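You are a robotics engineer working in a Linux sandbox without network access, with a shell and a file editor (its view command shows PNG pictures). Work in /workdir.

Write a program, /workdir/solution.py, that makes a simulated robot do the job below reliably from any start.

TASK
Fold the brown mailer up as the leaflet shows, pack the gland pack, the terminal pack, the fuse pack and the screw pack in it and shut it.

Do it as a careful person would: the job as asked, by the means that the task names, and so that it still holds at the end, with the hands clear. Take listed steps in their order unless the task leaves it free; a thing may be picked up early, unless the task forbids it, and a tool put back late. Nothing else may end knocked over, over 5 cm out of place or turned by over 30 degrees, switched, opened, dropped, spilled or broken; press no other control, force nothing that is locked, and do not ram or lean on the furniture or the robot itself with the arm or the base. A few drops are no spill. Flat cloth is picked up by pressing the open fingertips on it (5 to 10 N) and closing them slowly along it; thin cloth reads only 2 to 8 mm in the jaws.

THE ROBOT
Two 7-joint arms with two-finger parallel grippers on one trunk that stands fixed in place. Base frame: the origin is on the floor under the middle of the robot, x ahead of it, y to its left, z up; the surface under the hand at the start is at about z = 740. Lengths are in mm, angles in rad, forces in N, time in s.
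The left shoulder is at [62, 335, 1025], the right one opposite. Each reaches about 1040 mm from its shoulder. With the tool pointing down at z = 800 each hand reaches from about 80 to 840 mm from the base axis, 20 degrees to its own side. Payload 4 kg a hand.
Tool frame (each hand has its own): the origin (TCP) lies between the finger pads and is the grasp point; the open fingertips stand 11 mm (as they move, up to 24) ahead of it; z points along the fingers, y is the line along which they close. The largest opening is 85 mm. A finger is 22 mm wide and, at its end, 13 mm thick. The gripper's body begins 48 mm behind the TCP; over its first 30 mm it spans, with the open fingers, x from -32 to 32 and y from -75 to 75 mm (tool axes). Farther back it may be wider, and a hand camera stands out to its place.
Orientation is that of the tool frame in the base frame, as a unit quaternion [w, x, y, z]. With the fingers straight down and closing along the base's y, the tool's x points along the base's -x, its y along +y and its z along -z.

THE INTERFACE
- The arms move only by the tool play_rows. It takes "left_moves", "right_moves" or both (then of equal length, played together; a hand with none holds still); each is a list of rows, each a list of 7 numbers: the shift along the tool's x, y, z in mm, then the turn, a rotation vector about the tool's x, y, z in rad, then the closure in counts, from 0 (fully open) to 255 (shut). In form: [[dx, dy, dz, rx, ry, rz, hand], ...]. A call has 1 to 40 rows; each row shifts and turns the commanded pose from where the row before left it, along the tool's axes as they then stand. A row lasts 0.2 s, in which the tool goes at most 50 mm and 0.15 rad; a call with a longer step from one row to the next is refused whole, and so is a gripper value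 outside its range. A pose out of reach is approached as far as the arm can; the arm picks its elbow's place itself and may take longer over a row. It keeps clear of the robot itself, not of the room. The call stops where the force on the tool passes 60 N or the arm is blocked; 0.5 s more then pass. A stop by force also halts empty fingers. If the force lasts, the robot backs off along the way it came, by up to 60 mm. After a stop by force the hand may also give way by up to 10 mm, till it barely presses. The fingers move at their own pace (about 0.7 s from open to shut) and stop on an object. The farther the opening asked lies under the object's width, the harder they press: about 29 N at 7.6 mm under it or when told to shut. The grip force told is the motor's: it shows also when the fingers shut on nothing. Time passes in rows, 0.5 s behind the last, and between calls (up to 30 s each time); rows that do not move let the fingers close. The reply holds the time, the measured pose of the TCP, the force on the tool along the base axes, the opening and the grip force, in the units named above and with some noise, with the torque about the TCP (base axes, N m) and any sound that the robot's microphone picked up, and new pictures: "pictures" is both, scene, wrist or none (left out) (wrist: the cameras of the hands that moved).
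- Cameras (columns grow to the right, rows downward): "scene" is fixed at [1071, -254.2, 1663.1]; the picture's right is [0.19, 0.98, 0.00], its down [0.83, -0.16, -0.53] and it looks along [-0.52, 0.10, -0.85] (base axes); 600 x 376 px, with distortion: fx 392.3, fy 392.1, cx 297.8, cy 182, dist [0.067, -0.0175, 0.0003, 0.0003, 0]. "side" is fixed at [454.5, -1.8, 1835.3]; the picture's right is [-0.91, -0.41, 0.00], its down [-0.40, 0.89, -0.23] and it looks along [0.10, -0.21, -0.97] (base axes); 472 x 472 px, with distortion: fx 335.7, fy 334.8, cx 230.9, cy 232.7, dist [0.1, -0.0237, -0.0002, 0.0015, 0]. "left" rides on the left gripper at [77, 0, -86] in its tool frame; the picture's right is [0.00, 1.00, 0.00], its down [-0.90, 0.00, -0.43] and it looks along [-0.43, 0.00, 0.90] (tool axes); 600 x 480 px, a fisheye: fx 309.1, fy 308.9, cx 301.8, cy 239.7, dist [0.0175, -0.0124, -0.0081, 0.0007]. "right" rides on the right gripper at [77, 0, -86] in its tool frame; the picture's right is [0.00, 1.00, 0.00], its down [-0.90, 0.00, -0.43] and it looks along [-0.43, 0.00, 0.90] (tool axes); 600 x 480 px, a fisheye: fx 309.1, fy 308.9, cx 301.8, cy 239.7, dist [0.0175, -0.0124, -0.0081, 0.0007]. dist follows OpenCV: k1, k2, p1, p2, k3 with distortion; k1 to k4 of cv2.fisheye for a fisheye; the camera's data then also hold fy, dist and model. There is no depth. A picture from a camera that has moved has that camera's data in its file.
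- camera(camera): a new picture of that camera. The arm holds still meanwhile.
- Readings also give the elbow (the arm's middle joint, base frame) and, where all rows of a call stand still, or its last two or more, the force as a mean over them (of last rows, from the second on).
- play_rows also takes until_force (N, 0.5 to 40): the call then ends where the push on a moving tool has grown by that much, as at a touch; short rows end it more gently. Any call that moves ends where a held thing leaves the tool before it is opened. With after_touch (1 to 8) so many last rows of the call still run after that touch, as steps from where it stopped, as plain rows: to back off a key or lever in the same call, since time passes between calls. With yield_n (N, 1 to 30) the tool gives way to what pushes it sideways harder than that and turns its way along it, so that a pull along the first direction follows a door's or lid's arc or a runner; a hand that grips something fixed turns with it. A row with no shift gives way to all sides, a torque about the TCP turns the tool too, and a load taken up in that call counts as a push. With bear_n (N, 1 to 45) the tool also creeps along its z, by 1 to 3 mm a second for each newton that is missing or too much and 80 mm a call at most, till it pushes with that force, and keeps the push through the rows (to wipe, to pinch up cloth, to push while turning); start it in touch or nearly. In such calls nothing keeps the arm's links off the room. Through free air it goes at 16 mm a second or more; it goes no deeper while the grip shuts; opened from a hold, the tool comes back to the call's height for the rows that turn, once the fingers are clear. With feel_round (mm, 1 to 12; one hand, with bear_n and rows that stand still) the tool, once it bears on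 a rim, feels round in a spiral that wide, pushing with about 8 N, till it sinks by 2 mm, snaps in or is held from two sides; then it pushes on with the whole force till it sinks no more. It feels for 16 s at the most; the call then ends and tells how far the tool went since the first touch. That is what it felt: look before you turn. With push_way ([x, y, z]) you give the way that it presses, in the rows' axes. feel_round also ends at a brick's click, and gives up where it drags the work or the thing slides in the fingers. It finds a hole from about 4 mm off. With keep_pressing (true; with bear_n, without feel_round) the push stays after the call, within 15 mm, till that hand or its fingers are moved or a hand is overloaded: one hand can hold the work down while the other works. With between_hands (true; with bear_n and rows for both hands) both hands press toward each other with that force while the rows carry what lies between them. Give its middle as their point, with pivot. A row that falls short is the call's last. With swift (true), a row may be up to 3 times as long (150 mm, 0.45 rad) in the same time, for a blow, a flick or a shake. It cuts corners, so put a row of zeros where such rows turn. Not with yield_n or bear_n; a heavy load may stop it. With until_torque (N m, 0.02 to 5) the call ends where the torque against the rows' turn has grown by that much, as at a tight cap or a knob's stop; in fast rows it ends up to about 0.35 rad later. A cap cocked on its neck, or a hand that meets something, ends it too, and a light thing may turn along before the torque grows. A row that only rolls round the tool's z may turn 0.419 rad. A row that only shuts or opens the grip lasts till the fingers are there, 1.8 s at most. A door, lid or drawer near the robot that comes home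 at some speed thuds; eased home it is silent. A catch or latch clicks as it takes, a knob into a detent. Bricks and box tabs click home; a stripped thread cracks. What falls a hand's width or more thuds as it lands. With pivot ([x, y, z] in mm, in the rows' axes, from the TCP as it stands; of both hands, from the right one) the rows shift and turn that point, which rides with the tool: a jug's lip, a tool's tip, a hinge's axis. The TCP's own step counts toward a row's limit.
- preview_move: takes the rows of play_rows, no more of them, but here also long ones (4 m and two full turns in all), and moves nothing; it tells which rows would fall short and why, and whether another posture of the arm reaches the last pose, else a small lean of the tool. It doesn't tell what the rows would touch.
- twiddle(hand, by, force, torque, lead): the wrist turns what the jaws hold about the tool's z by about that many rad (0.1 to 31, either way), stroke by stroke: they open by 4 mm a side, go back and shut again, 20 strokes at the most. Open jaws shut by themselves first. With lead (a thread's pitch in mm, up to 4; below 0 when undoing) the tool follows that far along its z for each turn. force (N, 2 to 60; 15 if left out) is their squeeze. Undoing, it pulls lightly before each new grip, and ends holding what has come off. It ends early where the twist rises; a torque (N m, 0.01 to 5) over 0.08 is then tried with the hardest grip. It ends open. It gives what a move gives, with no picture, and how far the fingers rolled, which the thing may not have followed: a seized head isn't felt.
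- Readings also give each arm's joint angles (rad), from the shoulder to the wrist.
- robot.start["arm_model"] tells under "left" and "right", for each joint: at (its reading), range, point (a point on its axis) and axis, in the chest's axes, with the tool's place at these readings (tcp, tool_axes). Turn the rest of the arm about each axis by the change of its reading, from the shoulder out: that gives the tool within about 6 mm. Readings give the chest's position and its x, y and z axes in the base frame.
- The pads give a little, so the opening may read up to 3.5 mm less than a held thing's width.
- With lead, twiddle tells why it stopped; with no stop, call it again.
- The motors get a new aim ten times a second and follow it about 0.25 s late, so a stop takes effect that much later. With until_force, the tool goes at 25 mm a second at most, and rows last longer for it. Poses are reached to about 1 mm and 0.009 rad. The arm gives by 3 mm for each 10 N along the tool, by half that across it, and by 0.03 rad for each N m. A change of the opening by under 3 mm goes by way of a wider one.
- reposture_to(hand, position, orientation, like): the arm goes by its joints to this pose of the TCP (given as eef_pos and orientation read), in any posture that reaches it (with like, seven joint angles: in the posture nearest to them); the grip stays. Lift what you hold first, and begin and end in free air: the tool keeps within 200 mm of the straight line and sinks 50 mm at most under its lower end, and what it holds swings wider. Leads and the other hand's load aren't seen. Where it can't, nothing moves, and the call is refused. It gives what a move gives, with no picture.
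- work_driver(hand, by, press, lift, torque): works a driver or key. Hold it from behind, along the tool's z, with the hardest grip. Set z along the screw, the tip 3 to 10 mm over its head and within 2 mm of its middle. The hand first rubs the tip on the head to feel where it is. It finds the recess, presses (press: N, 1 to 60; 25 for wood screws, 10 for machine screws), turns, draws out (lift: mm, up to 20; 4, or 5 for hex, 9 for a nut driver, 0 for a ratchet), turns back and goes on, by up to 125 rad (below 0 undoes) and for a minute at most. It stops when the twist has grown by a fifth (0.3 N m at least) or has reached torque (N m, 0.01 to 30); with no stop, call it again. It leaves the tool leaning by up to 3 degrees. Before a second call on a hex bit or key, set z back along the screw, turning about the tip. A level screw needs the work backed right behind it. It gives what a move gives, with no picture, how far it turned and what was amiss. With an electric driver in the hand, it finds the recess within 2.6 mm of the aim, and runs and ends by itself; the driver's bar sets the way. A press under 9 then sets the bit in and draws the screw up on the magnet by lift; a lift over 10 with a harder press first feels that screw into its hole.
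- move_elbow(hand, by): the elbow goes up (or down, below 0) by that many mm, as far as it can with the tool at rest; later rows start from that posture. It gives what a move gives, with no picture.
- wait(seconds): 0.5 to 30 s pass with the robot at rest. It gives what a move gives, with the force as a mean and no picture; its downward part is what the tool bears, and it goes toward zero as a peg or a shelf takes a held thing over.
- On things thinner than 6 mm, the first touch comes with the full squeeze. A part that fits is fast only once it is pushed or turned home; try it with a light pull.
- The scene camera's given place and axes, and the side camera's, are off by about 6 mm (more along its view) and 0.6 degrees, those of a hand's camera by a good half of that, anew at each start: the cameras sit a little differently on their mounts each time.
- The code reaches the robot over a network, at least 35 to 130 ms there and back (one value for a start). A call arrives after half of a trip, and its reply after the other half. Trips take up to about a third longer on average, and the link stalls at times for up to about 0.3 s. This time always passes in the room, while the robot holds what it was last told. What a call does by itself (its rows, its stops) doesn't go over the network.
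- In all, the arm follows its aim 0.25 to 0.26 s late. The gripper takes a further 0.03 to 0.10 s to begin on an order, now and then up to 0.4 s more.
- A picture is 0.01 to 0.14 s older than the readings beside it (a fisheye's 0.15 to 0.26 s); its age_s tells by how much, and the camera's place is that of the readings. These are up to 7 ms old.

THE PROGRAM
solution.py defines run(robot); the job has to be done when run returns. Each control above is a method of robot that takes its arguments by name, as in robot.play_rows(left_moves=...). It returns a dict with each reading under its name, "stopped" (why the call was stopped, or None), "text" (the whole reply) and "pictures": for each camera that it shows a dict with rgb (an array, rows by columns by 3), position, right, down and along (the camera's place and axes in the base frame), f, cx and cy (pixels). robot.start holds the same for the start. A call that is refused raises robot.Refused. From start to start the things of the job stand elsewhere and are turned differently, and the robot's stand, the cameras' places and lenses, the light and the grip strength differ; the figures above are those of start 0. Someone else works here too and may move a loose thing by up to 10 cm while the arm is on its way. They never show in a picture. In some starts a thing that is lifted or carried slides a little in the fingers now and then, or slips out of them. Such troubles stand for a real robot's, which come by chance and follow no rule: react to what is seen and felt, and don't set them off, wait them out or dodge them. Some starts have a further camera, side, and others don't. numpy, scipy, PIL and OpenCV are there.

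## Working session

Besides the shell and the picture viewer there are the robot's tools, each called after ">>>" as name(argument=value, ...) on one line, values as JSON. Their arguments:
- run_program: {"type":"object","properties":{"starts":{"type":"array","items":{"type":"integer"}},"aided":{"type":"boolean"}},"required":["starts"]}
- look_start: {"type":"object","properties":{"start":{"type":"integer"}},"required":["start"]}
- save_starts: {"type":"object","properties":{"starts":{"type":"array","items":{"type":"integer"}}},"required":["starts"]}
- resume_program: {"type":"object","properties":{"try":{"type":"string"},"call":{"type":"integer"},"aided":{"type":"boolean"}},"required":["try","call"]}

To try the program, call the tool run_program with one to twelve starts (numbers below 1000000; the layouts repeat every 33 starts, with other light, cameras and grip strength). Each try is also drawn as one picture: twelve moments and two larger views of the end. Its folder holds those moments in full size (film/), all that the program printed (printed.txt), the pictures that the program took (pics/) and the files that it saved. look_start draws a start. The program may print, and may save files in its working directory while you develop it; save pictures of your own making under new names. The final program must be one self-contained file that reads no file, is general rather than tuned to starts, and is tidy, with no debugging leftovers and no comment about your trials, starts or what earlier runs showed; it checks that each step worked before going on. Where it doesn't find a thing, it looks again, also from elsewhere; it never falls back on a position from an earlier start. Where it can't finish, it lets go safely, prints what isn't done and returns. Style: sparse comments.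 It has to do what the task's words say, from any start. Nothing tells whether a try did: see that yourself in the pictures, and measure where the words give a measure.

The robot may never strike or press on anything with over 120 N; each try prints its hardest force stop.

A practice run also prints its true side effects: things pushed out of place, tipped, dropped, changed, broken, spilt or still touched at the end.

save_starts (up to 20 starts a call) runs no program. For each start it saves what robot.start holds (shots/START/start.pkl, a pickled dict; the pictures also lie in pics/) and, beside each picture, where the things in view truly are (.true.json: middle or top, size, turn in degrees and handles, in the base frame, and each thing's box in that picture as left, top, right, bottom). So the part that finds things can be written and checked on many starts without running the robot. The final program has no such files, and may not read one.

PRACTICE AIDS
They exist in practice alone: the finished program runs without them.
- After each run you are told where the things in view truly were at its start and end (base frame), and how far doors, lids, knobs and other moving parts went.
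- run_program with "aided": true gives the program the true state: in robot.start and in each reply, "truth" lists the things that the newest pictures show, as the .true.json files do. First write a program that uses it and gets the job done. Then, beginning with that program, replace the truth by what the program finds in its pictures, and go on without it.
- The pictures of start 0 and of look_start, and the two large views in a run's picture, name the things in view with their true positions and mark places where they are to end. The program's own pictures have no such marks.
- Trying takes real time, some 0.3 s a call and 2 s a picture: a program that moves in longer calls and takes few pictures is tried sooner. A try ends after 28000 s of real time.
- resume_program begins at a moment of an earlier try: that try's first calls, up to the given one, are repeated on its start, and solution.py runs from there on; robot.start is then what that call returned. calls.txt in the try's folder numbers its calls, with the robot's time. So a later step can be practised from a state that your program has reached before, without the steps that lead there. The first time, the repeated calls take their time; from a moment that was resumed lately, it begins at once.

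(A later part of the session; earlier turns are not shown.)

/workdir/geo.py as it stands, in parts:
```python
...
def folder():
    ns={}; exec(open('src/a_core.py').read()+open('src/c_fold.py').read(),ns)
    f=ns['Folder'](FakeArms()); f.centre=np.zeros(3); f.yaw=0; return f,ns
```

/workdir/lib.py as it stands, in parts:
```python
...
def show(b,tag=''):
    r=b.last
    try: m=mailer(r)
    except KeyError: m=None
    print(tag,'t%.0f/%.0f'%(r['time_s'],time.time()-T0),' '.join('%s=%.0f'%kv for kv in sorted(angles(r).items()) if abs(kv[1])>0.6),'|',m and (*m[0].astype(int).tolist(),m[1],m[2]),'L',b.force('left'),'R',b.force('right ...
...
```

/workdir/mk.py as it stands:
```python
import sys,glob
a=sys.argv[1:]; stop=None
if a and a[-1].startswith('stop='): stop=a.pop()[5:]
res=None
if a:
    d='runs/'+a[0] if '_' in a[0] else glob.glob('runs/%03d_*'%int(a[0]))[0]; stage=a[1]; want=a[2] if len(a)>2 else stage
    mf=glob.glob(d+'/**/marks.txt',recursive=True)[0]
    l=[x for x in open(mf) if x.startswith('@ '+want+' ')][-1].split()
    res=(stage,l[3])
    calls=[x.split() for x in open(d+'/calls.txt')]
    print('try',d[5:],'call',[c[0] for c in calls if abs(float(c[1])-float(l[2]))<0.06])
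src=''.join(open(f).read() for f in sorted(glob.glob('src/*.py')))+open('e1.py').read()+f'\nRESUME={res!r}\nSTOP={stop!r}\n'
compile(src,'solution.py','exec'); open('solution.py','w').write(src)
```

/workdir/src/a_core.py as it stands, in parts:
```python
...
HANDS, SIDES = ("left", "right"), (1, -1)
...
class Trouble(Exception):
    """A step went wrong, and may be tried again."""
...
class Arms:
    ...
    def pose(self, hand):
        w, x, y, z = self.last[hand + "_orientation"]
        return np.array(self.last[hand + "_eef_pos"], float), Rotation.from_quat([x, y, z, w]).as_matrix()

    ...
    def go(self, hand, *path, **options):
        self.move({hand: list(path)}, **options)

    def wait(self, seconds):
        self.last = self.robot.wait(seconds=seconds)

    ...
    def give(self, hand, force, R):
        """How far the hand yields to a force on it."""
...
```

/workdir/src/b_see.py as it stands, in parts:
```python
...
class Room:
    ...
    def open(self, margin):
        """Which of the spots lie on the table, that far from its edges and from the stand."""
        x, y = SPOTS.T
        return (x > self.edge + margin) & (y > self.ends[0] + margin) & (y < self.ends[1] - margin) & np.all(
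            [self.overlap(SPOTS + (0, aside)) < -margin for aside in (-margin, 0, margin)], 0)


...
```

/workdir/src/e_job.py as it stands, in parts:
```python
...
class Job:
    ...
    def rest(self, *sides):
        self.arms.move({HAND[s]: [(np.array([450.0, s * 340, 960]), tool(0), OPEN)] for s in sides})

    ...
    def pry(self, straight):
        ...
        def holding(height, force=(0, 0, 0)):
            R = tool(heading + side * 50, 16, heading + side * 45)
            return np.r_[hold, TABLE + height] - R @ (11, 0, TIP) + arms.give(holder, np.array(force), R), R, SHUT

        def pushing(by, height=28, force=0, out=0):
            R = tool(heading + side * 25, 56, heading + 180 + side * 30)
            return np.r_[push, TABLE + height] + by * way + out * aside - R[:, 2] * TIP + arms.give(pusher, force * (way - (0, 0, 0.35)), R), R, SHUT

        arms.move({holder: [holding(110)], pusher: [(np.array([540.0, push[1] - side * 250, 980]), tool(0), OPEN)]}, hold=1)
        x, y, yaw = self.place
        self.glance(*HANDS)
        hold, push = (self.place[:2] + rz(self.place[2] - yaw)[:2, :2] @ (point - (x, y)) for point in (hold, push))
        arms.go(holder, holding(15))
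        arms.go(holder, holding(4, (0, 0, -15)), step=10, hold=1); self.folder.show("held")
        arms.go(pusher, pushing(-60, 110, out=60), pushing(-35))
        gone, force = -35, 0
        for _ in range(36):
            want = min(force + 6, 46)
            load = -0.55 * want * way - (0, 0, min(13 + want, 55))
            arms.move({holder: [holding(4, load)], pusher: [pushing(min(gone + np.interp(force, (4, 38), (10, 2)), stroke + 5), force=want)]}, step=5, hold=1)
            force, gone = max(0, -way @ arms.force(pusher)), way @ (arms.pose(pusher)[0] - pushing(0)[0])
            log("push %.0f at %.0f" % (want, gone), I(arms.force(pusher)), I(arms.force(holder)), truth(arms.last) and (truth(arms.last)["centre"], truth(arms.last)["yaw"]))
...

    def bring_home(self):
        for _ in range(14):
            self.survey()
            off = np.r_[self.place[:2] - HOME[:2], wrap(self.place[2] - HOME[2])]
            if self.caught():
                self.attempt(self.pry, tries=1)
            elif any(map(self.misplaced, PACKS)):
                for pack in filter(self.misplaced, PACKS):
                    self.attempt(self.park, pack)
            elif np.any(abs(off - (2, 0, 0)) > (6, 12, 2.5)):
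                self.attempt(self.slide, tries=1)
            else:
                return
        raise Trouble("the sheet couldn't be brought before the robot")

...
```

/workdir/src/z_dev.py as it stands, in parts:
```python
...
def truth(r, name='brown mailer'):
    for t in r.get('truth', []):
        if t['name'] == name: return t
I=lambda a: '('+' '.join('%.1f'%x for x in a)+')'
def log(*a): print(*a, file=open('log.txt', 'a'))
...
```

>>> run_program(starts=[27,30,23,1], aided=true)

```text
start 27: the program ran to its end; ended at 110 s after 68 calls; force stops 0; side effects: none; picture: runs/075_start27/film.png
truly, at the start (base frame, mm): brown mailer middle [547.0, -57.0, 743.0], turned -90.0 degrees; gland pack middle [604.0, 294.0, 751.0], turned 175.0 degrees; brown mailer inside top [551.0, -57.0, 745.0], turned -90.0 degrees; terminal pack middle [488.0, -362.0, 750.0], turned -124.0 degrees; fuse pack middle [445.0, 258.0, 749.0], turned 66.0 degrees; screw pack middle [406.0, -283.0, 749.0], turned -104.0 degrees; brown mailer right outer wall middle [548.0, -192.0, 744.0], turned to -0.6 degrees (shut 90.0, open 0.0); brown mailer right wall top middle [548.0, -227.0, 744.0], turned to -0.0 degrees (shut 90.0, open 0.0); brown mailer right front ear middle [453.0, -186.0, 743.0], turned to -0.0 degrees (shut 90.0, open 0.0); brown mailer right inner wall middle [548.0, -261.0, 743.0], turned to -0.0 degrees (shut 90.0, open 0.0); brown mailer right back ear middle [642.0, -185.0, 745.0], turned to -0.0 degrees (shut 90.0, open 0.0); brown mailer front wall middle [452.0, -57.0, 742.0], turned to 0.0 degrees (shut 90.0, open 0.0); brown mailer left front ear middle [452.0, 71.0, 742.0], turned to 0.3 degrees (shut 90.0, open 0.0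); brown mailer back wall middle [643.0, -56.0, 744.0], turned to -0.0 degrees (shut 90.0, open 0.0); brown mailer left inner wall middle [546.0, 147.0, 742.0], turned to 0.0 degrees (shut 90.0, open 0.0); brown mailer left wall top middle [546.0, 113.0, 742.0], turned to 0.0 degrees (shut 90.0, open 0.0)
truly, at the end (base frame, mm): brown mailer middle [563.0, -67.0, 742.0], turned -87.0 degrees; gland pack middle [604.0, 294.0, 751.0], turned 175.0 degrees; brown mailer inside top [567.0, -67.0, 743.0], turned -87.0 degrees; terminal pack middle [488.0, -362.0, 750.0], turned -124.0 degrees; fuse pack middle [445.0, 258.0, 749.0], turned 66.0 degrees; screw pack middle [406.0, -283.0, 749.0], turned -104.0 degrees; brown mailer left inner wall middle [551.0, 137.0, 742.0], turned to 0.0 degrees (shut 90.0, open 0.0); brown mailer left wall top middle [553.0, 103.0, 742.0], turned to 0.0 degrees (shut 90.0, open 0.0); brown mailer right wall top middle [573.0, -237.0, 742.0], turned to -0.0 degrees (shut 90.0, open 0.0); brown mailer right inner wall middle [575.0, -271.0, 742.0], turned to -0.0 degrees (shut 90.0, open 0.0); brown mailer right outer wall middle [571.0, -202.0, 742.0], turned to 0.0 degrees (shut 90.0, open 0.0); brown mailer left outer wall middle [555.0, 68.0, 742.0], turned to 0.0 degrees (shut 90.0, open 0.0); brown mailer right front ear middle [477.0, -201.0, 742.0], turned to -0.0 degrees (shut 90.0, open 0.0); brown mailer left front ear middle [462.0, 56.0, 742.0], turned to 0.3 degrees (shut 90.0, open 0.0); brown mailer left back ear middle [650.0, 67.0, 742.0], turned to 0.1 degrees (shut 90.0, open 0.0); brown mailer right back ear middle [665.0, -190.0, 742.0], turned to 0.1 degrees (shut 90.0, open 0.0)
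truly, parts that move: brown mailer right outer wall turns from 90 (shut) to 0 (open) degrees: -0.6 at the start, -0.6 to 0.2 on the way, 0 at the end; brown mailer right wall top turns from 90 (shut) to 0 (open) degrees: -0 at the start, -0 to -0 on the way, -0 at the end; brown mailer right front ear turns from 90 (shut) to 0 (open) degrees: -0 at the start, -1.3 to -0 on the way, -0 at the end; brown mailer right inner wall turns from 90 (shut) to 0 (open) degrees: -0 at the start, -0 to -0 on the way, -0 at the end; brown mailer right back ear turns from 90 (shut) to 0 (open) degrees: -0 at the start, -0 to 0.1 on the way, 0.1 at the end; brown mailer front wall turns from 90 (shut) to 0 (open) degrees: 0 at the start, -0.1 to 2.9 on the way, -0 at the end; brown mailer left front ear turns from 90 (shut) to 0 (open) degrees: 0.3 at the start, 0.2 to 0.3 on the way, 0.3 at the end; brown mailer back wall turns from 90 (shut) to 0 (open) degrees: -0 at the start, -0.9 to -0 on the way, 0 at the end
AGAIN stopped in row 4 (left hand): the arm was blocked; the commanded pose is now the measured one t45
AGAIN stopped in row 3 (left hand): the arm was blocked; the commanded pose is now the measured one t89
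caught 2
reached test

start 30: the program ran to its end; ended at 110 s after 69 calls; force stops 0; side effects: none; picture: runs/075_start30/film.png
truly, at the start (base frame, mm): brown mailer middle [580.0, -104.0, 742.0], turned -107.0 degrees; gland pack middle [351.0, 262.0, 751.0], turned 119.0 degrees; brown mailer inside top [584.0, -105.0, 744.0], turned -107.0 degrees; terminal pack middle [586.0, -457.0, 750.0], turned -147.0 degrees; fuse pack middle [495.0, 255.0, 749.0], turned 150.0 degrees; screw pack middle [395.0, 32.0, 749.0], turned -33.0 degrees; brown mailer left front ear middle [527.0, 47.0, 742.0], turned to 0.2 degrees (shut 90.0, open 0.0); brown mailer left inner wall middle [639.0, 91.0, 742.0], turned to 0.0 degrees (shut 90.0, open 0.0); brown mailer left wall top middle [629.0, 59.0, 742.0], turned to 0.0 degrees (shut 90.0, open 0.0); brown mailer right inner wall middle [520.0, -299.0, 743.0], turned to -0.0 degrees (shut 90.0, open 0.0); brown mailer left outer wall middle [619.0, 25.0, 742.0], turned to 0.1 degrees (shut 90.0, open 0.0); brown mailer right wall top middle [530.0, -266.0, 743.0], turned to -0.0 degrees (shut 90.0, open 0.0); brown mailer right front ear middle [452.0, -199.0, 742.0], turned to -0.0 degrees (shut 90.0, open 0.0); brown mailer right outer wall middle [541.0, -233.0, 743.0], turned to -0.1 degrees (shut 90.0, open 0.0); brown mailer right back ear middle [633.0, -254.0, 743.0], turned to -0.0 degrees (shut 90.0, open 0.0); brown mailer front wall middle [489.0, -76.0, 742.0], turned to 0.0 degrees (shut 90.0, open 0.0)
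truly, at the end (base frame, mm): brown mailer middle [592.0, -97.0, 742.0], turned -109.0 degrees; gland pack middle [351.0, 262.0, 751.0], turned 119.0 degrees; brown mailer inside top [596.0, -98.0, 743.0], turned -109.0 degrees; terminal pack middle [586.0, -457.0, 750.0], turned -147.0 degrees; fuse pack middle [495.0, 255.0, 749.0], turned 150.0 degrees; screw pack middle [395.0, 32.0, 749.0], turned -33.0 degrees; brown mailer right wall top middle [537.0, -258.0, 742.0], turned to -0.0 degrees (shut 90.0, open 0.0); brown mailer right inner wall middle [526.0, -290.0, 742.0], turned to -0.0 degrees (shut 90.0, open 0.0); brown mailer right outer wall middle [548.0, -225.0, 742.0], turned to -0.2 degrees (shut 90.0, open 0.0); brown mailer left front ear middle [544.0, 55.0, 742.0], turned to 0.2 degrees (shut 90.0, open 0.0); brown mailer right back ear middle [639.0, -249.0, 742.0], turned to -0.0 degrees (shut 90.0, open 0.0); brown mailer left wall top middle [646.0, 64.0, 742.0], turned to 0.0 degrees (shut 90.0, open 0.0); brown mailer left inner wall middle [658.0, 96.0, 742.0], turned to 0.0 degrees (shut 90.0, open 0.0); brown mailer left outer wall middle [635.0, 31.0, 742.0], turned to 0.2 degrees (shut 90.0, open 0.0); brown mailer right front ear middle [461.0, -189.0, 742.0], turned to -0.0 degrees (shut 90.0, open 0.0); brown mailer right lid wing middle [735.0, -268.0, 743.0], turned to -0.0 degrees (shut 90.0, open 0.0)
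truly, parts that move: brown mailer left front ear turns from 90 (shut) to 0 (open) degrees: 0.2 at the start, 0 to 0.2 on the way, 0.2 at the end; brown mailer left inner wall turns from 90 (shut) to 0 (open) degrees: 0 at the start, 0 to 0 on the way, 0 at the end; brown mailer left wall top turns from 90 (shut) to 0 (open) degrees: 0 at the start, 0 to 0 on the way, 0 at the end; brown mailer right inner wall turns from 90 (shut) to 0 (open) degrees: -0 at the start, -0 to -0 on the way, -0 at the end; brown mailer left outer wall turns from 90 (shut) to 0 (open) degrees: 0.1 at the start, 0.1 to 0.2 on the way, 0.2 at the end; brown mailer right wall top turns from 90 (shut) to 0 (open) degrees: -0 at the start, -0 to -0 on the way, -0 at the end; brown mailer right front ear turns from 90 (shut) to 0 (open) degrees: -0 at the start, -0 to -0 on the way, -0 at the end; brown mailer right outer wall turns from 90 (shut) to 0 (open) degrees: -0.1 at the start, -0.2 to -0.1 on the way, -0.2 at the end
AGAIN stopped in row 3 (right hand): the arm was blocked; the commanded pose is now the measured one t44
AGAIN stopped in row 3 (right hand): the arm was blocked; the commanded pose is now the measured one t88
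caught 2
reached test

start 23: the program ran to its end; ended at 114 s after 76 calls; force stops 0; side effects: none; picture: runs/075_start23/film.png
truly, at the start (base frame, mm): brown mailer middle [520.0, -58.0, 742.0], turned -71.0 degrees; gland pack middle [565.0, 323.0, 751.0], turned 124.0 degrees; brown mailer inside top [524.0, -57.0, 744.0], turned -71.0 degrees; terminal pack middle [465.0, -302.0, 750.0], turned 41.0 degrees; fuse pack middle [510.0, 239.0, 749.0], turned -21.0 degrees; screw pack middle [619.0, -413.0, 749.0], turned -49.0 degrees; brown mailer left inner wall middle [453.0, 135.0, 742.0], turned to 0.0 degrees (shut 90.0, open 0.0); brown mailer left wall top middle [464.0, 102.0, 742.0], turned to 0.0 degrees (shut 90.0, open 0.0); brown mailer left back ear middle [567.0, 94.0, 742.0], turned to -0.0 degrees (shut 90.0, open 0.0); brown mailer left outer wall middle [476.0, 69.0, 742.0], turned to 0.2 degrees (shut 90.0, open 0.0); brown mailer right front ear middle [473.0, -211.0, 742.0], turned to -0.0 degrees (shut 90.0, open 0.0); brown mailer right outer wall middle [564.0, -186.0, 742.0], turned to -0.6 degrees (shut 90.0, open 0.0); brown mailer right wall top middle [575.0, -219.0, 742.0], turned to -0.0 degrees (shut 90.0, open 0.0); brown mailer left lid wing middle [663.0, 113.0, 743.0], turned to -0.0 degrees (shut 90.0, open 0.0); brown mailer right inner wall middle [587.0, -251.0, 742.0], turned to 0.2 degrees (shut 90.0, open 0.0); brown mailer left front ear middle [389.0, 33.0, 742.0], turned to 0.5 degrees (shut 90.0, open 0.0)
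truly, at the end (base frame, mm): brown mailer middle [704.0, -143.0, 742.0], turned -74.0 degrees; gland pack middle [565.0, 323.0, 751.0], turned 124.0 degrees; brown mailer inside top [707.0, -142.0, 743.0], turned -74.0 degrees; terminal pack middle [465.0, -302.0, 750.0], turned 41.0 degrees; fuse pack middle [510.0, 239.0, 749.0], turned -21.0 degrees; screw pack middle [619.0, -413.0, 749.0], turned -49.0 degrees; brown mailer right front ear middle [647.0, -292.0, 742.0], turned to 0.5 degrees (shut 90.0, open 0.0); brown mailer left inner wall middle [649.0, 54.0, 742.0], turned to 0.2 degrees (shut 90.0, open 0.0); brown mailer front wall middle [612.0, -168.0, 742.0], turned to 0.1 degrees (shut 90.0, open 0.0); brown mailer left wall top middle [658.0, 21.0, 742.0], turned to -0.0 degrees (shut 90.0, open 0.0); brown mailer left front ear middle [578.0, -44.0, 742.0], turned to 0.1 degrees (shut 90.0, open 0.0); brown mailer left outer wall middle [667.0, -13.0, 742.0], turned to 0.0 degrees (shut 90.0, open 0.0); brown mailer right outer wall middle [740.0, -273.0, 742.0], turned to 0.2 degrees (shut 90.0, open 0.0); brown mailer right wall top middle [749.0, -306.0, 742.0], turned to 0.0 degrees (shut 90.0, open 0.0); brown mailer right inner wall middle [758.0, -340.0, 742.0], turned to 0.1 degrees (shut 90.0, open 0.0); brown mailer left back ear middle [760.0, 6.0, 742.0], turned to 0.1 degrees (shut 90.0, open 0.0)
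truly, parts that move: brown mailer left inner wall turns from 90 (shut) to 0 (open) degrees: 0 at the start, 0 to 0.2 on the way, 0.2 at the end; brown mailer left wall top turns from 90 (shut) to 0 (open) degrees: 0 at the start, 0 to 0.1 on the way, -0 at the end; brown mailer left back ear turns from 90 (shut) to 0 (open) degrees: -0 at the start, -0 to 0.5 on the way, 0.1 at the end; brown mailer left outer wall turns from 90 (shut) to 0 (open) degrees: 0.2 at the start, -0.3 to 0.5 on the way, 0 at the end; brown mailer right front ear turns from 90 (shut) to 0 (open) degrees: -0 at the start, -0.4 to 1 on the way, 0.5 at the end; brown mailer right outer wall turns from 90 (shut) to 0 (open) degrees: -0.6 at the start, -0.6 to 0.3 on the way, 0.2 at the end; brown mailer right wall top turns from 90 (shut) to 0 (open) degrees: -0 at the start, -0.2 to 0.1 on the way, 0 at the end; brown mailer left lid wing turns from 90 (shut) to 0 (open) degrees: -0 at the start, -0 to -0 on the way, -0 at the end
AGAIN stopped in row 4 (left hand): the arm was blocked; the commanded pose is now the measured one t44
AGAIN the left hand fell short by 38 mm and 0 degrees t100
caught 2
reached test

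start 1: the program ran to its end; ended at 116 s after 76 calls; force stops 0; side effects: none; picture: runs/075_start1/film.png
truly, at the start (base frame, mm): brown mailer middle [579.0, -134.0, 742.0], turned 13.0 degrees; gland pack middle [462.0, 239.0, 751.0], turned 145.0 degrees; brown mailer inside top [578.0, -130.0, 743.0], turned 13.0 degrees; terminal pack middle [451.0, -379.0, 750.0], turned -73.0 degrees; fuse pack middle [423.0, 353.0, 749.0], turned -137.0 degrees; screw pack middle [493.0, -502.0, 749.0], turned 114.0 degrees; brown mailer left lid wing middle [423.0, 25.0, 742.0], turned to 0.1 degrees (shut 90.0, open 0.0); brown mailer lid middle [536.0, 51.0, 742.0], turned to 0.0 degrees (shut 90.0, open 0.0); brown mailer tuck flap middle [515.0, 138.0, 742.0], turned to 0.0 degrees (shut 90.0, open 0.0); brown mailer left front ear middle [475.0, -255.0, 742.0], turned to -0.2 degrees (shut 90.0, open 0.0); brown mailer left back ear middle [432.0, -72.0, 742.0], turned to 0.1 degrees (shut 90.0, open 0.0); brown mailer back wall middle [557.0, -41.0, 742.0], turned to 0.1 degrees (shut 90.0, open 0.0); brown mailer left outer wall middle [448.0, -165.0, 742.0], turned to -0.0 degrees (shut 90.0, open 0.0); brown mailer left wall top middle [414.0, -173.0, 742.0], turned to 0.1 degrees (shut 90.0, open 0.0); brown mailer left inner wall middle [380.0, -181.0, 742.0], turned to 0.1 degrees (shut 90.0, open 0.0); brown mailer front wall middle [601.0, -227.0, 742.0], turned to -0.3 degrees (shut 90.0, open 0.0)
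truly, at the end (base frame, mm): brown mailer middle [738.0, -146.0, 742.0], turned 19.0 degrees; gland pack middle [462.0, 239.0, 751.0], turned 145.0 degrees; brown mailer inside top [737.0, -143.0, 744.0], turned 19.0 degrees; terminal pack middle [451.0, -379.0, 750.0], turned -73.0 degrees; fuse pack middle [423.0, 353.0, 749.0], turned -137.0 degrees; screw pack middle [493.0, -502.0, 749.0], turned 114.0 degrees; brown mailer left inner wall middle [545.0, -212.0, 742.0], turned to 0.2 degrees (shut 90.0, open 0.0); brown mailer left wall top middle [577.0, -201.0, 742.0], turned to -0.1 degrees (shut 90.0, open 0.0); brown mailer left front ear middle [647.0, -277.0, 743.0], turned to -0.3 degrees (shut 90.0, open 0.0); brown mailer tuck flap middle [648.0, 118.0, 742.0], turned to 0.0 degrees (shut 90.0, open 0.0); brown mailer left outer wall middle [610.0, -190.0, 742.0], turned to -0.0 degrees (shut 90.0, open 0.0); brown mailer left lid wing middle [567.0, -3.0, 742.0], turned to 0.6 degrees (shut 90.0, open 0.0); brown mailer lid middle [677.0, 33.0, 741.0], turned to 0.1 degrees (shut 90.0, open 0.0); brown mailer left back ear middle [586.0, -99.0, 742.0], turned to 0.7 degrees (shut 90.0, open 0.0); brown mailer front wall middle [769.0, -237.0, 743.0], turned to -0.3 degrees (shut 90.0, open 0.0); brown mailer back wall middle [707.0, -56.0, 741.0], turned to 0.5 degrees (shut 90.0, open 0.0)
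truly, parts that move: brown mailer left lid wing turns from 90 (shut) to 0 (open) degrees: 0.1 at the start, 0.1 to 0.6 on the way, 0.6 at the end; brown mailer lid turns from 90 (shut) to 0 (open) degrees: 0 at the start, -0.1 to 0.1 on the way, 0.1 at the end; brown mailer tuck flap turns from 90 (shut) to 0 (open) degrees: 0 at the start, 0 to 0.1 on the way, 0 at the end; brown mailer left front ear turns from 90 (shut) to 0 (open) degrees: -0.2 at the start, -0.3 to 0.2 on the way, -0.3 at the end; brown mailer left back ear turns from 90 (shut) to 0 (open) degrees: 0.1 at the start, 0.1 to 0.7 on the way, 0.7 at the end; brown mailer back wall turns from 90 (shut) to 0 (open) degrees: 0.1 at the start, 0.1 to 1 on the way, 0.5 at the end; brown mailer left outer wall turns from 90 (shut) to 0 (open) degrees: -0 at the start, -0.2 to 0.4 on the way, -0 at the end; brown mailer left wall top turns from 90 (shut) to 0 (open) degrees: 0.1 at the start, -1.9 to 1.7 on the way, -0.1 at the end
AGAIN stopped in row 3 (left hand): the arm was blocked; the commanded pose is now the measured one t53
AGAIN stopped in row 3 (left hand): the arm was blocked; the commanded pose is now the measured one t97
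caught 2
reached test
```

```bash
cd /workdir; for s in 27 30 23 1; do echo == $s; grep -E "^push|DEPTH|LEVER|AGAIN|TROUBLE" runs/075_start$s/log.txt | cut -c1-170; done
```

```text
== 27
DEPTH 65 (786.4 -90.0 1.7) (542.0 -60.0 272.0)
DEPTH 67 (786.4 -90.0 1.7) (542.4 -57.4 270.3)
LEVER (786.4 -90.0 1.7) depth 67 from -66 to 151 score 502 1 (450.2 -198.9) (792.3 -287.9) 125
push 6 at -21 (-0.6 -0.5 0.0) (1.9 -0.4 12.4) ([544.0, -58.0, 745.0], -89.0)
push 6 at -8 (-0.2 -0.6 -0.3) (2.1 -0.3 17.8) ([543.0, -58.0, 745.0], -89.0)
push 6 at 6 (0.5 0.8 -0.6) (-0.5 2.1 16.3) ([542.0, -58.0, 742.0], -89.0)
push 6 at 13 (-11.9 1.9 3.3) (5.3 -2.2 14.1) ([545.0, -58.0, 741.0], -89.0)
push 18 at 16 (-23.8 5.5 5.5) (12.8 -4.0 22.4) ([547.0, -58.0, 742.0], -89.0)
AGAIN stopped in row 4 (left hand): the arm was blocked; the commanded pose is now the measured one t45  | 550,-59,742 y-88 t0 | (148.3 -94.9 5.6) (0.1 1.4 1.6) | (-234.0
DEPTH 54 (803.4 -86.2 1.7) (548.0 -60.0 272.0)
DEPTH 55 (803.4 -86.2 1.7) (548.6 -61.9 271.7)
LEVER (803.4 -86.2 1.7) depth 55 from -59 to 123 score 329 1 (459.7 -205.5) (809.3 -284.2) 125
push 6 at -22 (0.1 -0.1 0.6) (0.8 2.9 13.4) ([551.0, -62.0, 742.0], -88.0)
push 6 at -8 (0.1 -0.4 -0.4) (0.1 2.7 12.1) ([551.0, -62.0, 742.0], -88.0)
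push 6 at 6 (0.1 -0.9 1.9) (1.9 1.8 12.9) ([551.0, -62.0, 742.0], -88.0)
push 6 at 12 (-11.8 1.9 2.4) (5.9 -1.9 10.6) ([554.0, -63.0, 742.0], -88.0)
push 18 at 16 (-22.0 4.7 6.1) (11.8 -3.1 21.0) ([557.0, -63.0, 742.0], -87.0)
push 28 at 19 (-30.4 4.8 9.5) (15.9 -2.4 29.0) ([560.0, -63.0, 742.0], -87.0)
AGAIN stopped in row 3 (left hand): the arm was blocked; the commanded pose is now the measured one t89  | 562,-64,742 y-87 t0 | (148.5 -97.1 5.4) (0.0 0.3 1.7) | (-232.9
DEPTH 54 (816.4 -86.2 3.0) (560.0 -66.0 272.0)
DEPTH 55 (816.4 -86.2 3.0) (561.4 -67.1 272.5)
DEPTH 55 (816.4 -86.2 3.0) (561.4 -67.1 272.5)
== 30
DEPTH 52 (855.0 -33.8 -5.2) (584.0 -102.0 252.0)
DEPTH 48 (855.0 -33.8 -5.2) (579.7 -106.0 252.5)
LEVER (855.0 -33.8 -5.2) depth 48 from -221 to -62 score 438 -1 (532.1 52.0) (871.3 145.5) 125
push 6 at -21 (0.1 -1.0 0.1) (-2.9 -3.6 16.8) ([580.0, -104.0, 742.0], -107.0)
push 6 at -9 (0.2 0.2 -0.2) (-0.9 -2.3 18.2) ([580.0, -104.0, 742.0], -107.0)
push 6 at 5 (-0.1 0.4 0.8) (-1.3 -4.1 17.6) ([580.0, -104.0, 742.0], -107.0)
push 6 at 13 (-11.2 -2.0 4.8) (5.6 0.5 14.0) ([583.0, -103.0, 742.0], -108.0)
push 17 at 18 (-20.1 -4.8 7.6) (10.8 2.2 25.2) ([584.0, -102.0, 742.0], -108.0)
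push 27 at 22 (-26.8 -7.5 9.4) (14.3 2.3 31.2) ([585.0, -102.0, 742.0], -108.0)
AGAIN stopped in row 3 (right hand): the arm was blocked; the commanded pose is now the measured one t44  | 587,-101,742 y-108 t0 | (-339.0 228.5 29.7) (0.2 -2.2 2.8) | (
DEPTH 48 (868.9 -37.5 -8.0) (590.0 -102.0 252.0)
DEPTH 45 (868.9 -37.5 -8.0) (586.9 -102.3 251.7)
LEVER (868.9 -37.5 -8.0) depth 45 from -224 to -63 score 437 -1 (541.4 56.4) (894.0 140.7) 125
push 6 at -22 (0.4 0.9 -0.8) (1.4 -3.2 16.2) ([587.0, -100.0, 742.0], -108.0)
push 6 at -8 (0.1 0.2 0.1) (1.4 -2.3 16.6) ([587.0, -100.0, 742.0], -108.0)
push 6 at 6 (0.0 0.3 -0.1) (0.6 -2.9 16.5) ([587.0, -100.0, 742.0], -108.0)
push 6 at 13 (-11.2 -1.1 5.0) (3.8 0.2 17.5) ([588.0, -99.0, 742.0], -109.0)
push 17 at 17 (-20.7 -4.3 6.5) (13.2 1.4 25.1) ([589.0, -99.0, 742.0], -109.0)
push 27 at 21 (-28.3 -4.6 10.3) (17.3 3.7 30.5) ([590.0, -98.0, 742.0], -109.0)
AGAIN stopped in row 3 (right hand): the arm was blocked; the commanded pose is now the measured one t88  | 591,-98,742 y-109 t0 | (-337.4 240.7 31.1) (-0.9 -1.4 2.5) | (
DEPTH 42 (879.5 -39.8 -11.3) (590.0 -102.0 252.0)
DEPTH 44 (879.5 -39.8 -11.3) (591.6 -99.3 250.6)
DEPTH 44 (879.5 -39.8 -11.3) (591.6 -99.3 250.6)
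== 23
DEPTH 52 (754.5 -121.5 -14.3) (518.0 -54.0 288.0)
DEPTH 54 (754.5 -121.5 -14.3) (518.9 -54.0 287.7)
LEVER (754.5 -121.5 -14.3) depth 55 from -14 to 201 score 624 1 (461.9 -210.8) (705.6 -313.4) 125
push 6 at -21 (0.4 0.2 0.7) (0.5 0.3 16.9) ([511.0, -55.0, 742.0], -75.0)
push 6 at -7 (-0.1 -0.3 0.1) (1.1 0.5 18.2) ([511.0, -55.0, 742.0], -75.0)
push 6 at 5 (-0.2 0.3 0.3) (1.6 0.7 20.1) ([511.0, -55.0, 742.0], -75.0)
push 6 at 17 (-5.0 0.7 4.5) (1.9 0.6 22.4) ([513.0, -56.0, 742.0], -75.0)
push 11 at 26 (-13.7 4.2 7.8) (7.1 -2.5 21.6) ([517.0, -57.0, 742.0], -75.0)
push 20 at 33 (-22.0 7.7 12.1) (11.7 -5.5 25.8) ([521.0, -58.0, 742.0], -75.0)
AGAIN stopped in row 4 (left hand): the arm was blocked; the commanded pose is now the measured one t44  | 524,-60,742 y-75 t0 | (137.4 -108.6 6.1) (-0.1 0.5 1.0) | (-324
DEPTH 65 (821.5 -161.2 -13.0) (596.0 -90.0 288.0)
DEPTH 67 (821.5 -161.2 -13.0) (595.2 -92.2 286.6)
LEVER (821.5 -161.2 -13.0) depth 68 from -18 to 221 score 598 1 (501.8 -142.9) (781.0 -336.6) 125
push 6 at -22 (-0.7 0.2 0.2) (0.9 0.4 16.1) ([652.0, -114.0, 742.0], -74.0)
push 7 at -8 (0.7 0.1 0.5) (1.3 -0.1 12.2) ([653.0, -115.0, 742.0], -75.0)
push 6 at 6 (-0.2 -0.7 0.0) (1.1 1.9 15.2) ([655.0, -116.0, 742.0], -75.0)
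push 6 at 18 (-0.3 0.9 0.0) (0.4 1.0 11.8) ([661.0, -117.0, 742.0], -76.0)
push 7 at 33 (-0.7 -1.0 -0.5) (1.4 1.1 12.8) ([668.0, -119.0, 742.0], -76.0)
push 6 at 47 (0.0 -1.8 -0.5) (0.4 1.0 11.9) ([675.0, -122.0, 742.0], -76.0)
push 6 at 60 (0.4 0.4 0.3) (0.6 1.4 12.0) ([681.0, -124.0, 742.0], -75.0)
push 6 at 73 (0.2 0.2 -0.3) (0.7 1.4 11.4) ([687.0, -127.0, 742.0], -75.0)
push 6 at 87 (0.0 -0.6 -0.8) (0.3 1.1 11.9) ([693.0, -130.0, 742.0], -75.0)
push 6 at 100 (1.0 0.4 -0.1) (-0.1 -0.2 11.2) ([696.0, -131.0, 742.0], -76.0)
push 6 at 114 (-0.3 -0.5 -0.5) (0.5 0.8 11.1) ([703.0, -136.0, 742.0], -75.0)
push 6 at 128 (-1.4 -0.4 0.8) (1.1 1.4 11.5) ([705.0, -143.0, 742.0], -75.0)
AGAIN the left hand fell short by 38 mm and 0 degrees t100  | 704,-143,742 y-74 t0 | (19.4 -116.3 85.5) (0.3 0.0 -0.3) | (-170.8 -241.6 197.4) (-0.5 0.0 0.0)
DEPTH 59 (950.0 -223.5 -6.7) (704.0 -138.0 284.0)
DEPTH 56 (950.0 -223.5 -6.7) (702.0 -141.9 285.9)
DEPTH 56 (950.0 -223.5 -6.7) (702.0 -141.9 285.9)
== 1
DEPTH 39 (780.5 -18.8 9.0) (596.0 -138.0 16.0)
DEPTH 37 (780.5 -18.8 9.0) (593.8 -136.5 14.8)
LEVER (780.5 -18.8 9.0) depth 37 from -127 to -5 score 390 1 (447.6 -144.2) (791.8 -89.9) 125
push 6 at -22 (0.9 0.5 -0.9) (0.8 5.5 19.6) ([594.0, -145.0, 742.0], 14.0)
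push 6 at -8 (-0.4 -0.7 0.3) (1.0 4.8 22.5) ([594.0, -147.0, 742.0], 13.0)
push 7 at 5 (-0.9 -0.4 2.6) (0.4 1.0 10.5) ([597.0, -148.0, 742.0], 13.0)
push 7 at 15 (-6.5 -0.2 5.7) (1.0 4.0 18.1) ([606.0, -148.0, 742.0], 14.0)
push 12 at 26 (-12.2 -2.2 8.9) (4.0 4.8 23.5) ([616.0, -147.0, 742.0], 14.0)
push 18 at 36 (-18.1 -3.0 10.5) (7.3 4.5 29.3) ([623.0, -146.0, 742.0], 15.0)
push 24 at 46 (-20.5 -3.3 13.2) (9.2 6.7 34.4) ([630.0, -145.0, 742.0], 15.0)
push 27 at 55 (-22.3 -2.3 12.3) (10.5 4.4 31.5) ([635.0, -144.0, 742.0], 15.0)
push 28 at 68 (-17.6 -0.4 11.0) (10.2 6.1 38.0) ([641.0, -144.0, 742.0], 15.0)
push 23 at 78 (-20.4 -3.5 13.1) (8.8 3.1 29.2) ([646.0, -145.0, 742.0], 15.0)
push 27 at 88 (-24.4 -3.7 13.5) (11.4 4.0 31.3) ([655.0, -144.0, 742.0], 15.0)
push 31 at 95 (-29.1 -5.2 13.7) (13.8 3.2 30.6) ([663.0, -143.0, 742.0], 15.0)
AGAIN stopped in row 3 (left hand): the arm was blocked; the commanded pose is now the measured one t53 rIW=2 | 674,-143,742 y16 t1 | (-145.5 20.6 5.8) (-0.5 0.9 3.3) | (
DEPTH 42 (889.5 -24.8 -0.2) (692.0 -144.0 16.0)
DEPTH 48 (889.5 -24.8 -0.2) (698.4 -143.6 17.0)
LEVER (889.5 -24.8 -0.2) depth 49 from -124 to 5 score 384 1 (611.3 -60.5) (889.3 -78.7) 124
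push 6 at -23 (0.3 0.2 -0.1) (2.4 0.3 15.6) ([699.0, -146.0, 742.0], 18.0)
push 6 at -9 (-0.4 -0.4 -0.1) (2.0 0.4 15.8) ([699.0, -146.0, 742.0], 18.0)
push 6 at 3 (-1.6 -0.4 0.3) (4.4 0.4 14.7) ([699.0, -146.0, 742.0], 18.0)
push 8 at 11 (-11.9 0.2 4.4) (6.9 -1.6 13.8) ([703.0, -145.0, 742.0], 19.0)
push 18 at 19 (-19.5 1.0 8.6) (12.5 -1.9 21.0) ([707.0, -145.0, 742.0], 19.0)
push 26 at 28 (-20.3 2.6 9.7) (15.9 -2.1 29.0) ([709.0, -144.0, 742.0], 19.0)
push 26 at 34 (-27.3 -0.2 12.0) (15.8 -0.5 29.1) ([710.0, -144.0, 743.0], 19.0)
AGAIN stopped in row 3 (left hand): the arm was blocked; the commanded pose is now the measured one t97 B=1 rIW=2 | 717,-144,743 y20 t1 | (-62.5 98.1 5.5) (-0.7 -0.8 1.9)
DEPTH 61 (922.5 -26.2 0.2) (746.0 -144.0 20.0)
DEPTH 58 (922.5 -26.2 0.2) (743.1 -145.9 18.8)
DEPTH 58 (922.5 -26.2 0.2) (743.1 -145.9 18.8)
```

```bash
cd /workdir; cp -r src src_075; python3 - <<'E'
p='src/a_core.py'; s=open(p).read()
s=s.replace('''    def wait(self, seconds):''','''    def bear(self, hand, force, way, rows, **options):
        """Lets the hand creep along a way till it pushes with a force."""
        R = self.aim[hand][1]
        self.last = self.robot.play_rows(**{hand + "_moves": [[0] * 6 + [self.grip[hand]]] * rows}, bear_n=force,
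                                         push_way=(R.T @ way / np.linalg.norm(way)).tolist(), **options)
        if self.last["stopped"]:
            self.aim = {h: self.pose(h) for h in HANDS}
            raise Trouble(self.last["stopped"])
        self.aim[hand] = self.pose(hand)[0] - self.give(hand, self.force(hand), R), R

    def wait(self, seconds):''')
open(p,'w').write(s)
p='src/e_job.py'; s=open(p).read()
a=s.index('        arms.go(holder, holding(4, (0, 0, -15)), step=10'); b=s.index('    def bring_home')
s=s[:a]+'''        arms.go(holder, holding(4, (0, 0, -10)), step=10)
        arms.bear(holder, 45, -0.25 * way - (0, 0, 1), 5, keep_pressing=True); self.folder.show("held")
        arms.go(pusher, pushing(-60, 110, out=60), pushing(-30))
        for force in (10, 20, 26, 32, 36, 40, 43, 45, 45):
            arms.bear(pusher, force, way, 4)
            gone = way @ (arms.pose(pusher)[0] - pushing(0)[0])
            log("push %.0f at %.0f t%.1f" % (force, gone, arms.last["time_s"]), I(arms.force(pusher)), I(arms.force(holder)), I(arms.pose(holder)[0]), truth(arms.last) and (truth(arms.last)["centre"], truth(arms.last)["yaw"]))
            if gone > stroke - 30:
                break
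        self.folder.show("pushed")
        arms.go(pusher, pushing(gone - 20, 35), pushing(gone - 30, 90), pushing(-60, 120, out=90), step=30)
        self.rest(-side)
        arms.go(holder, holding(8), holding(120))

'''+s[b:]
open(p,'w').write(s)
E
python3 mk.py
```

```text
(no output)
```

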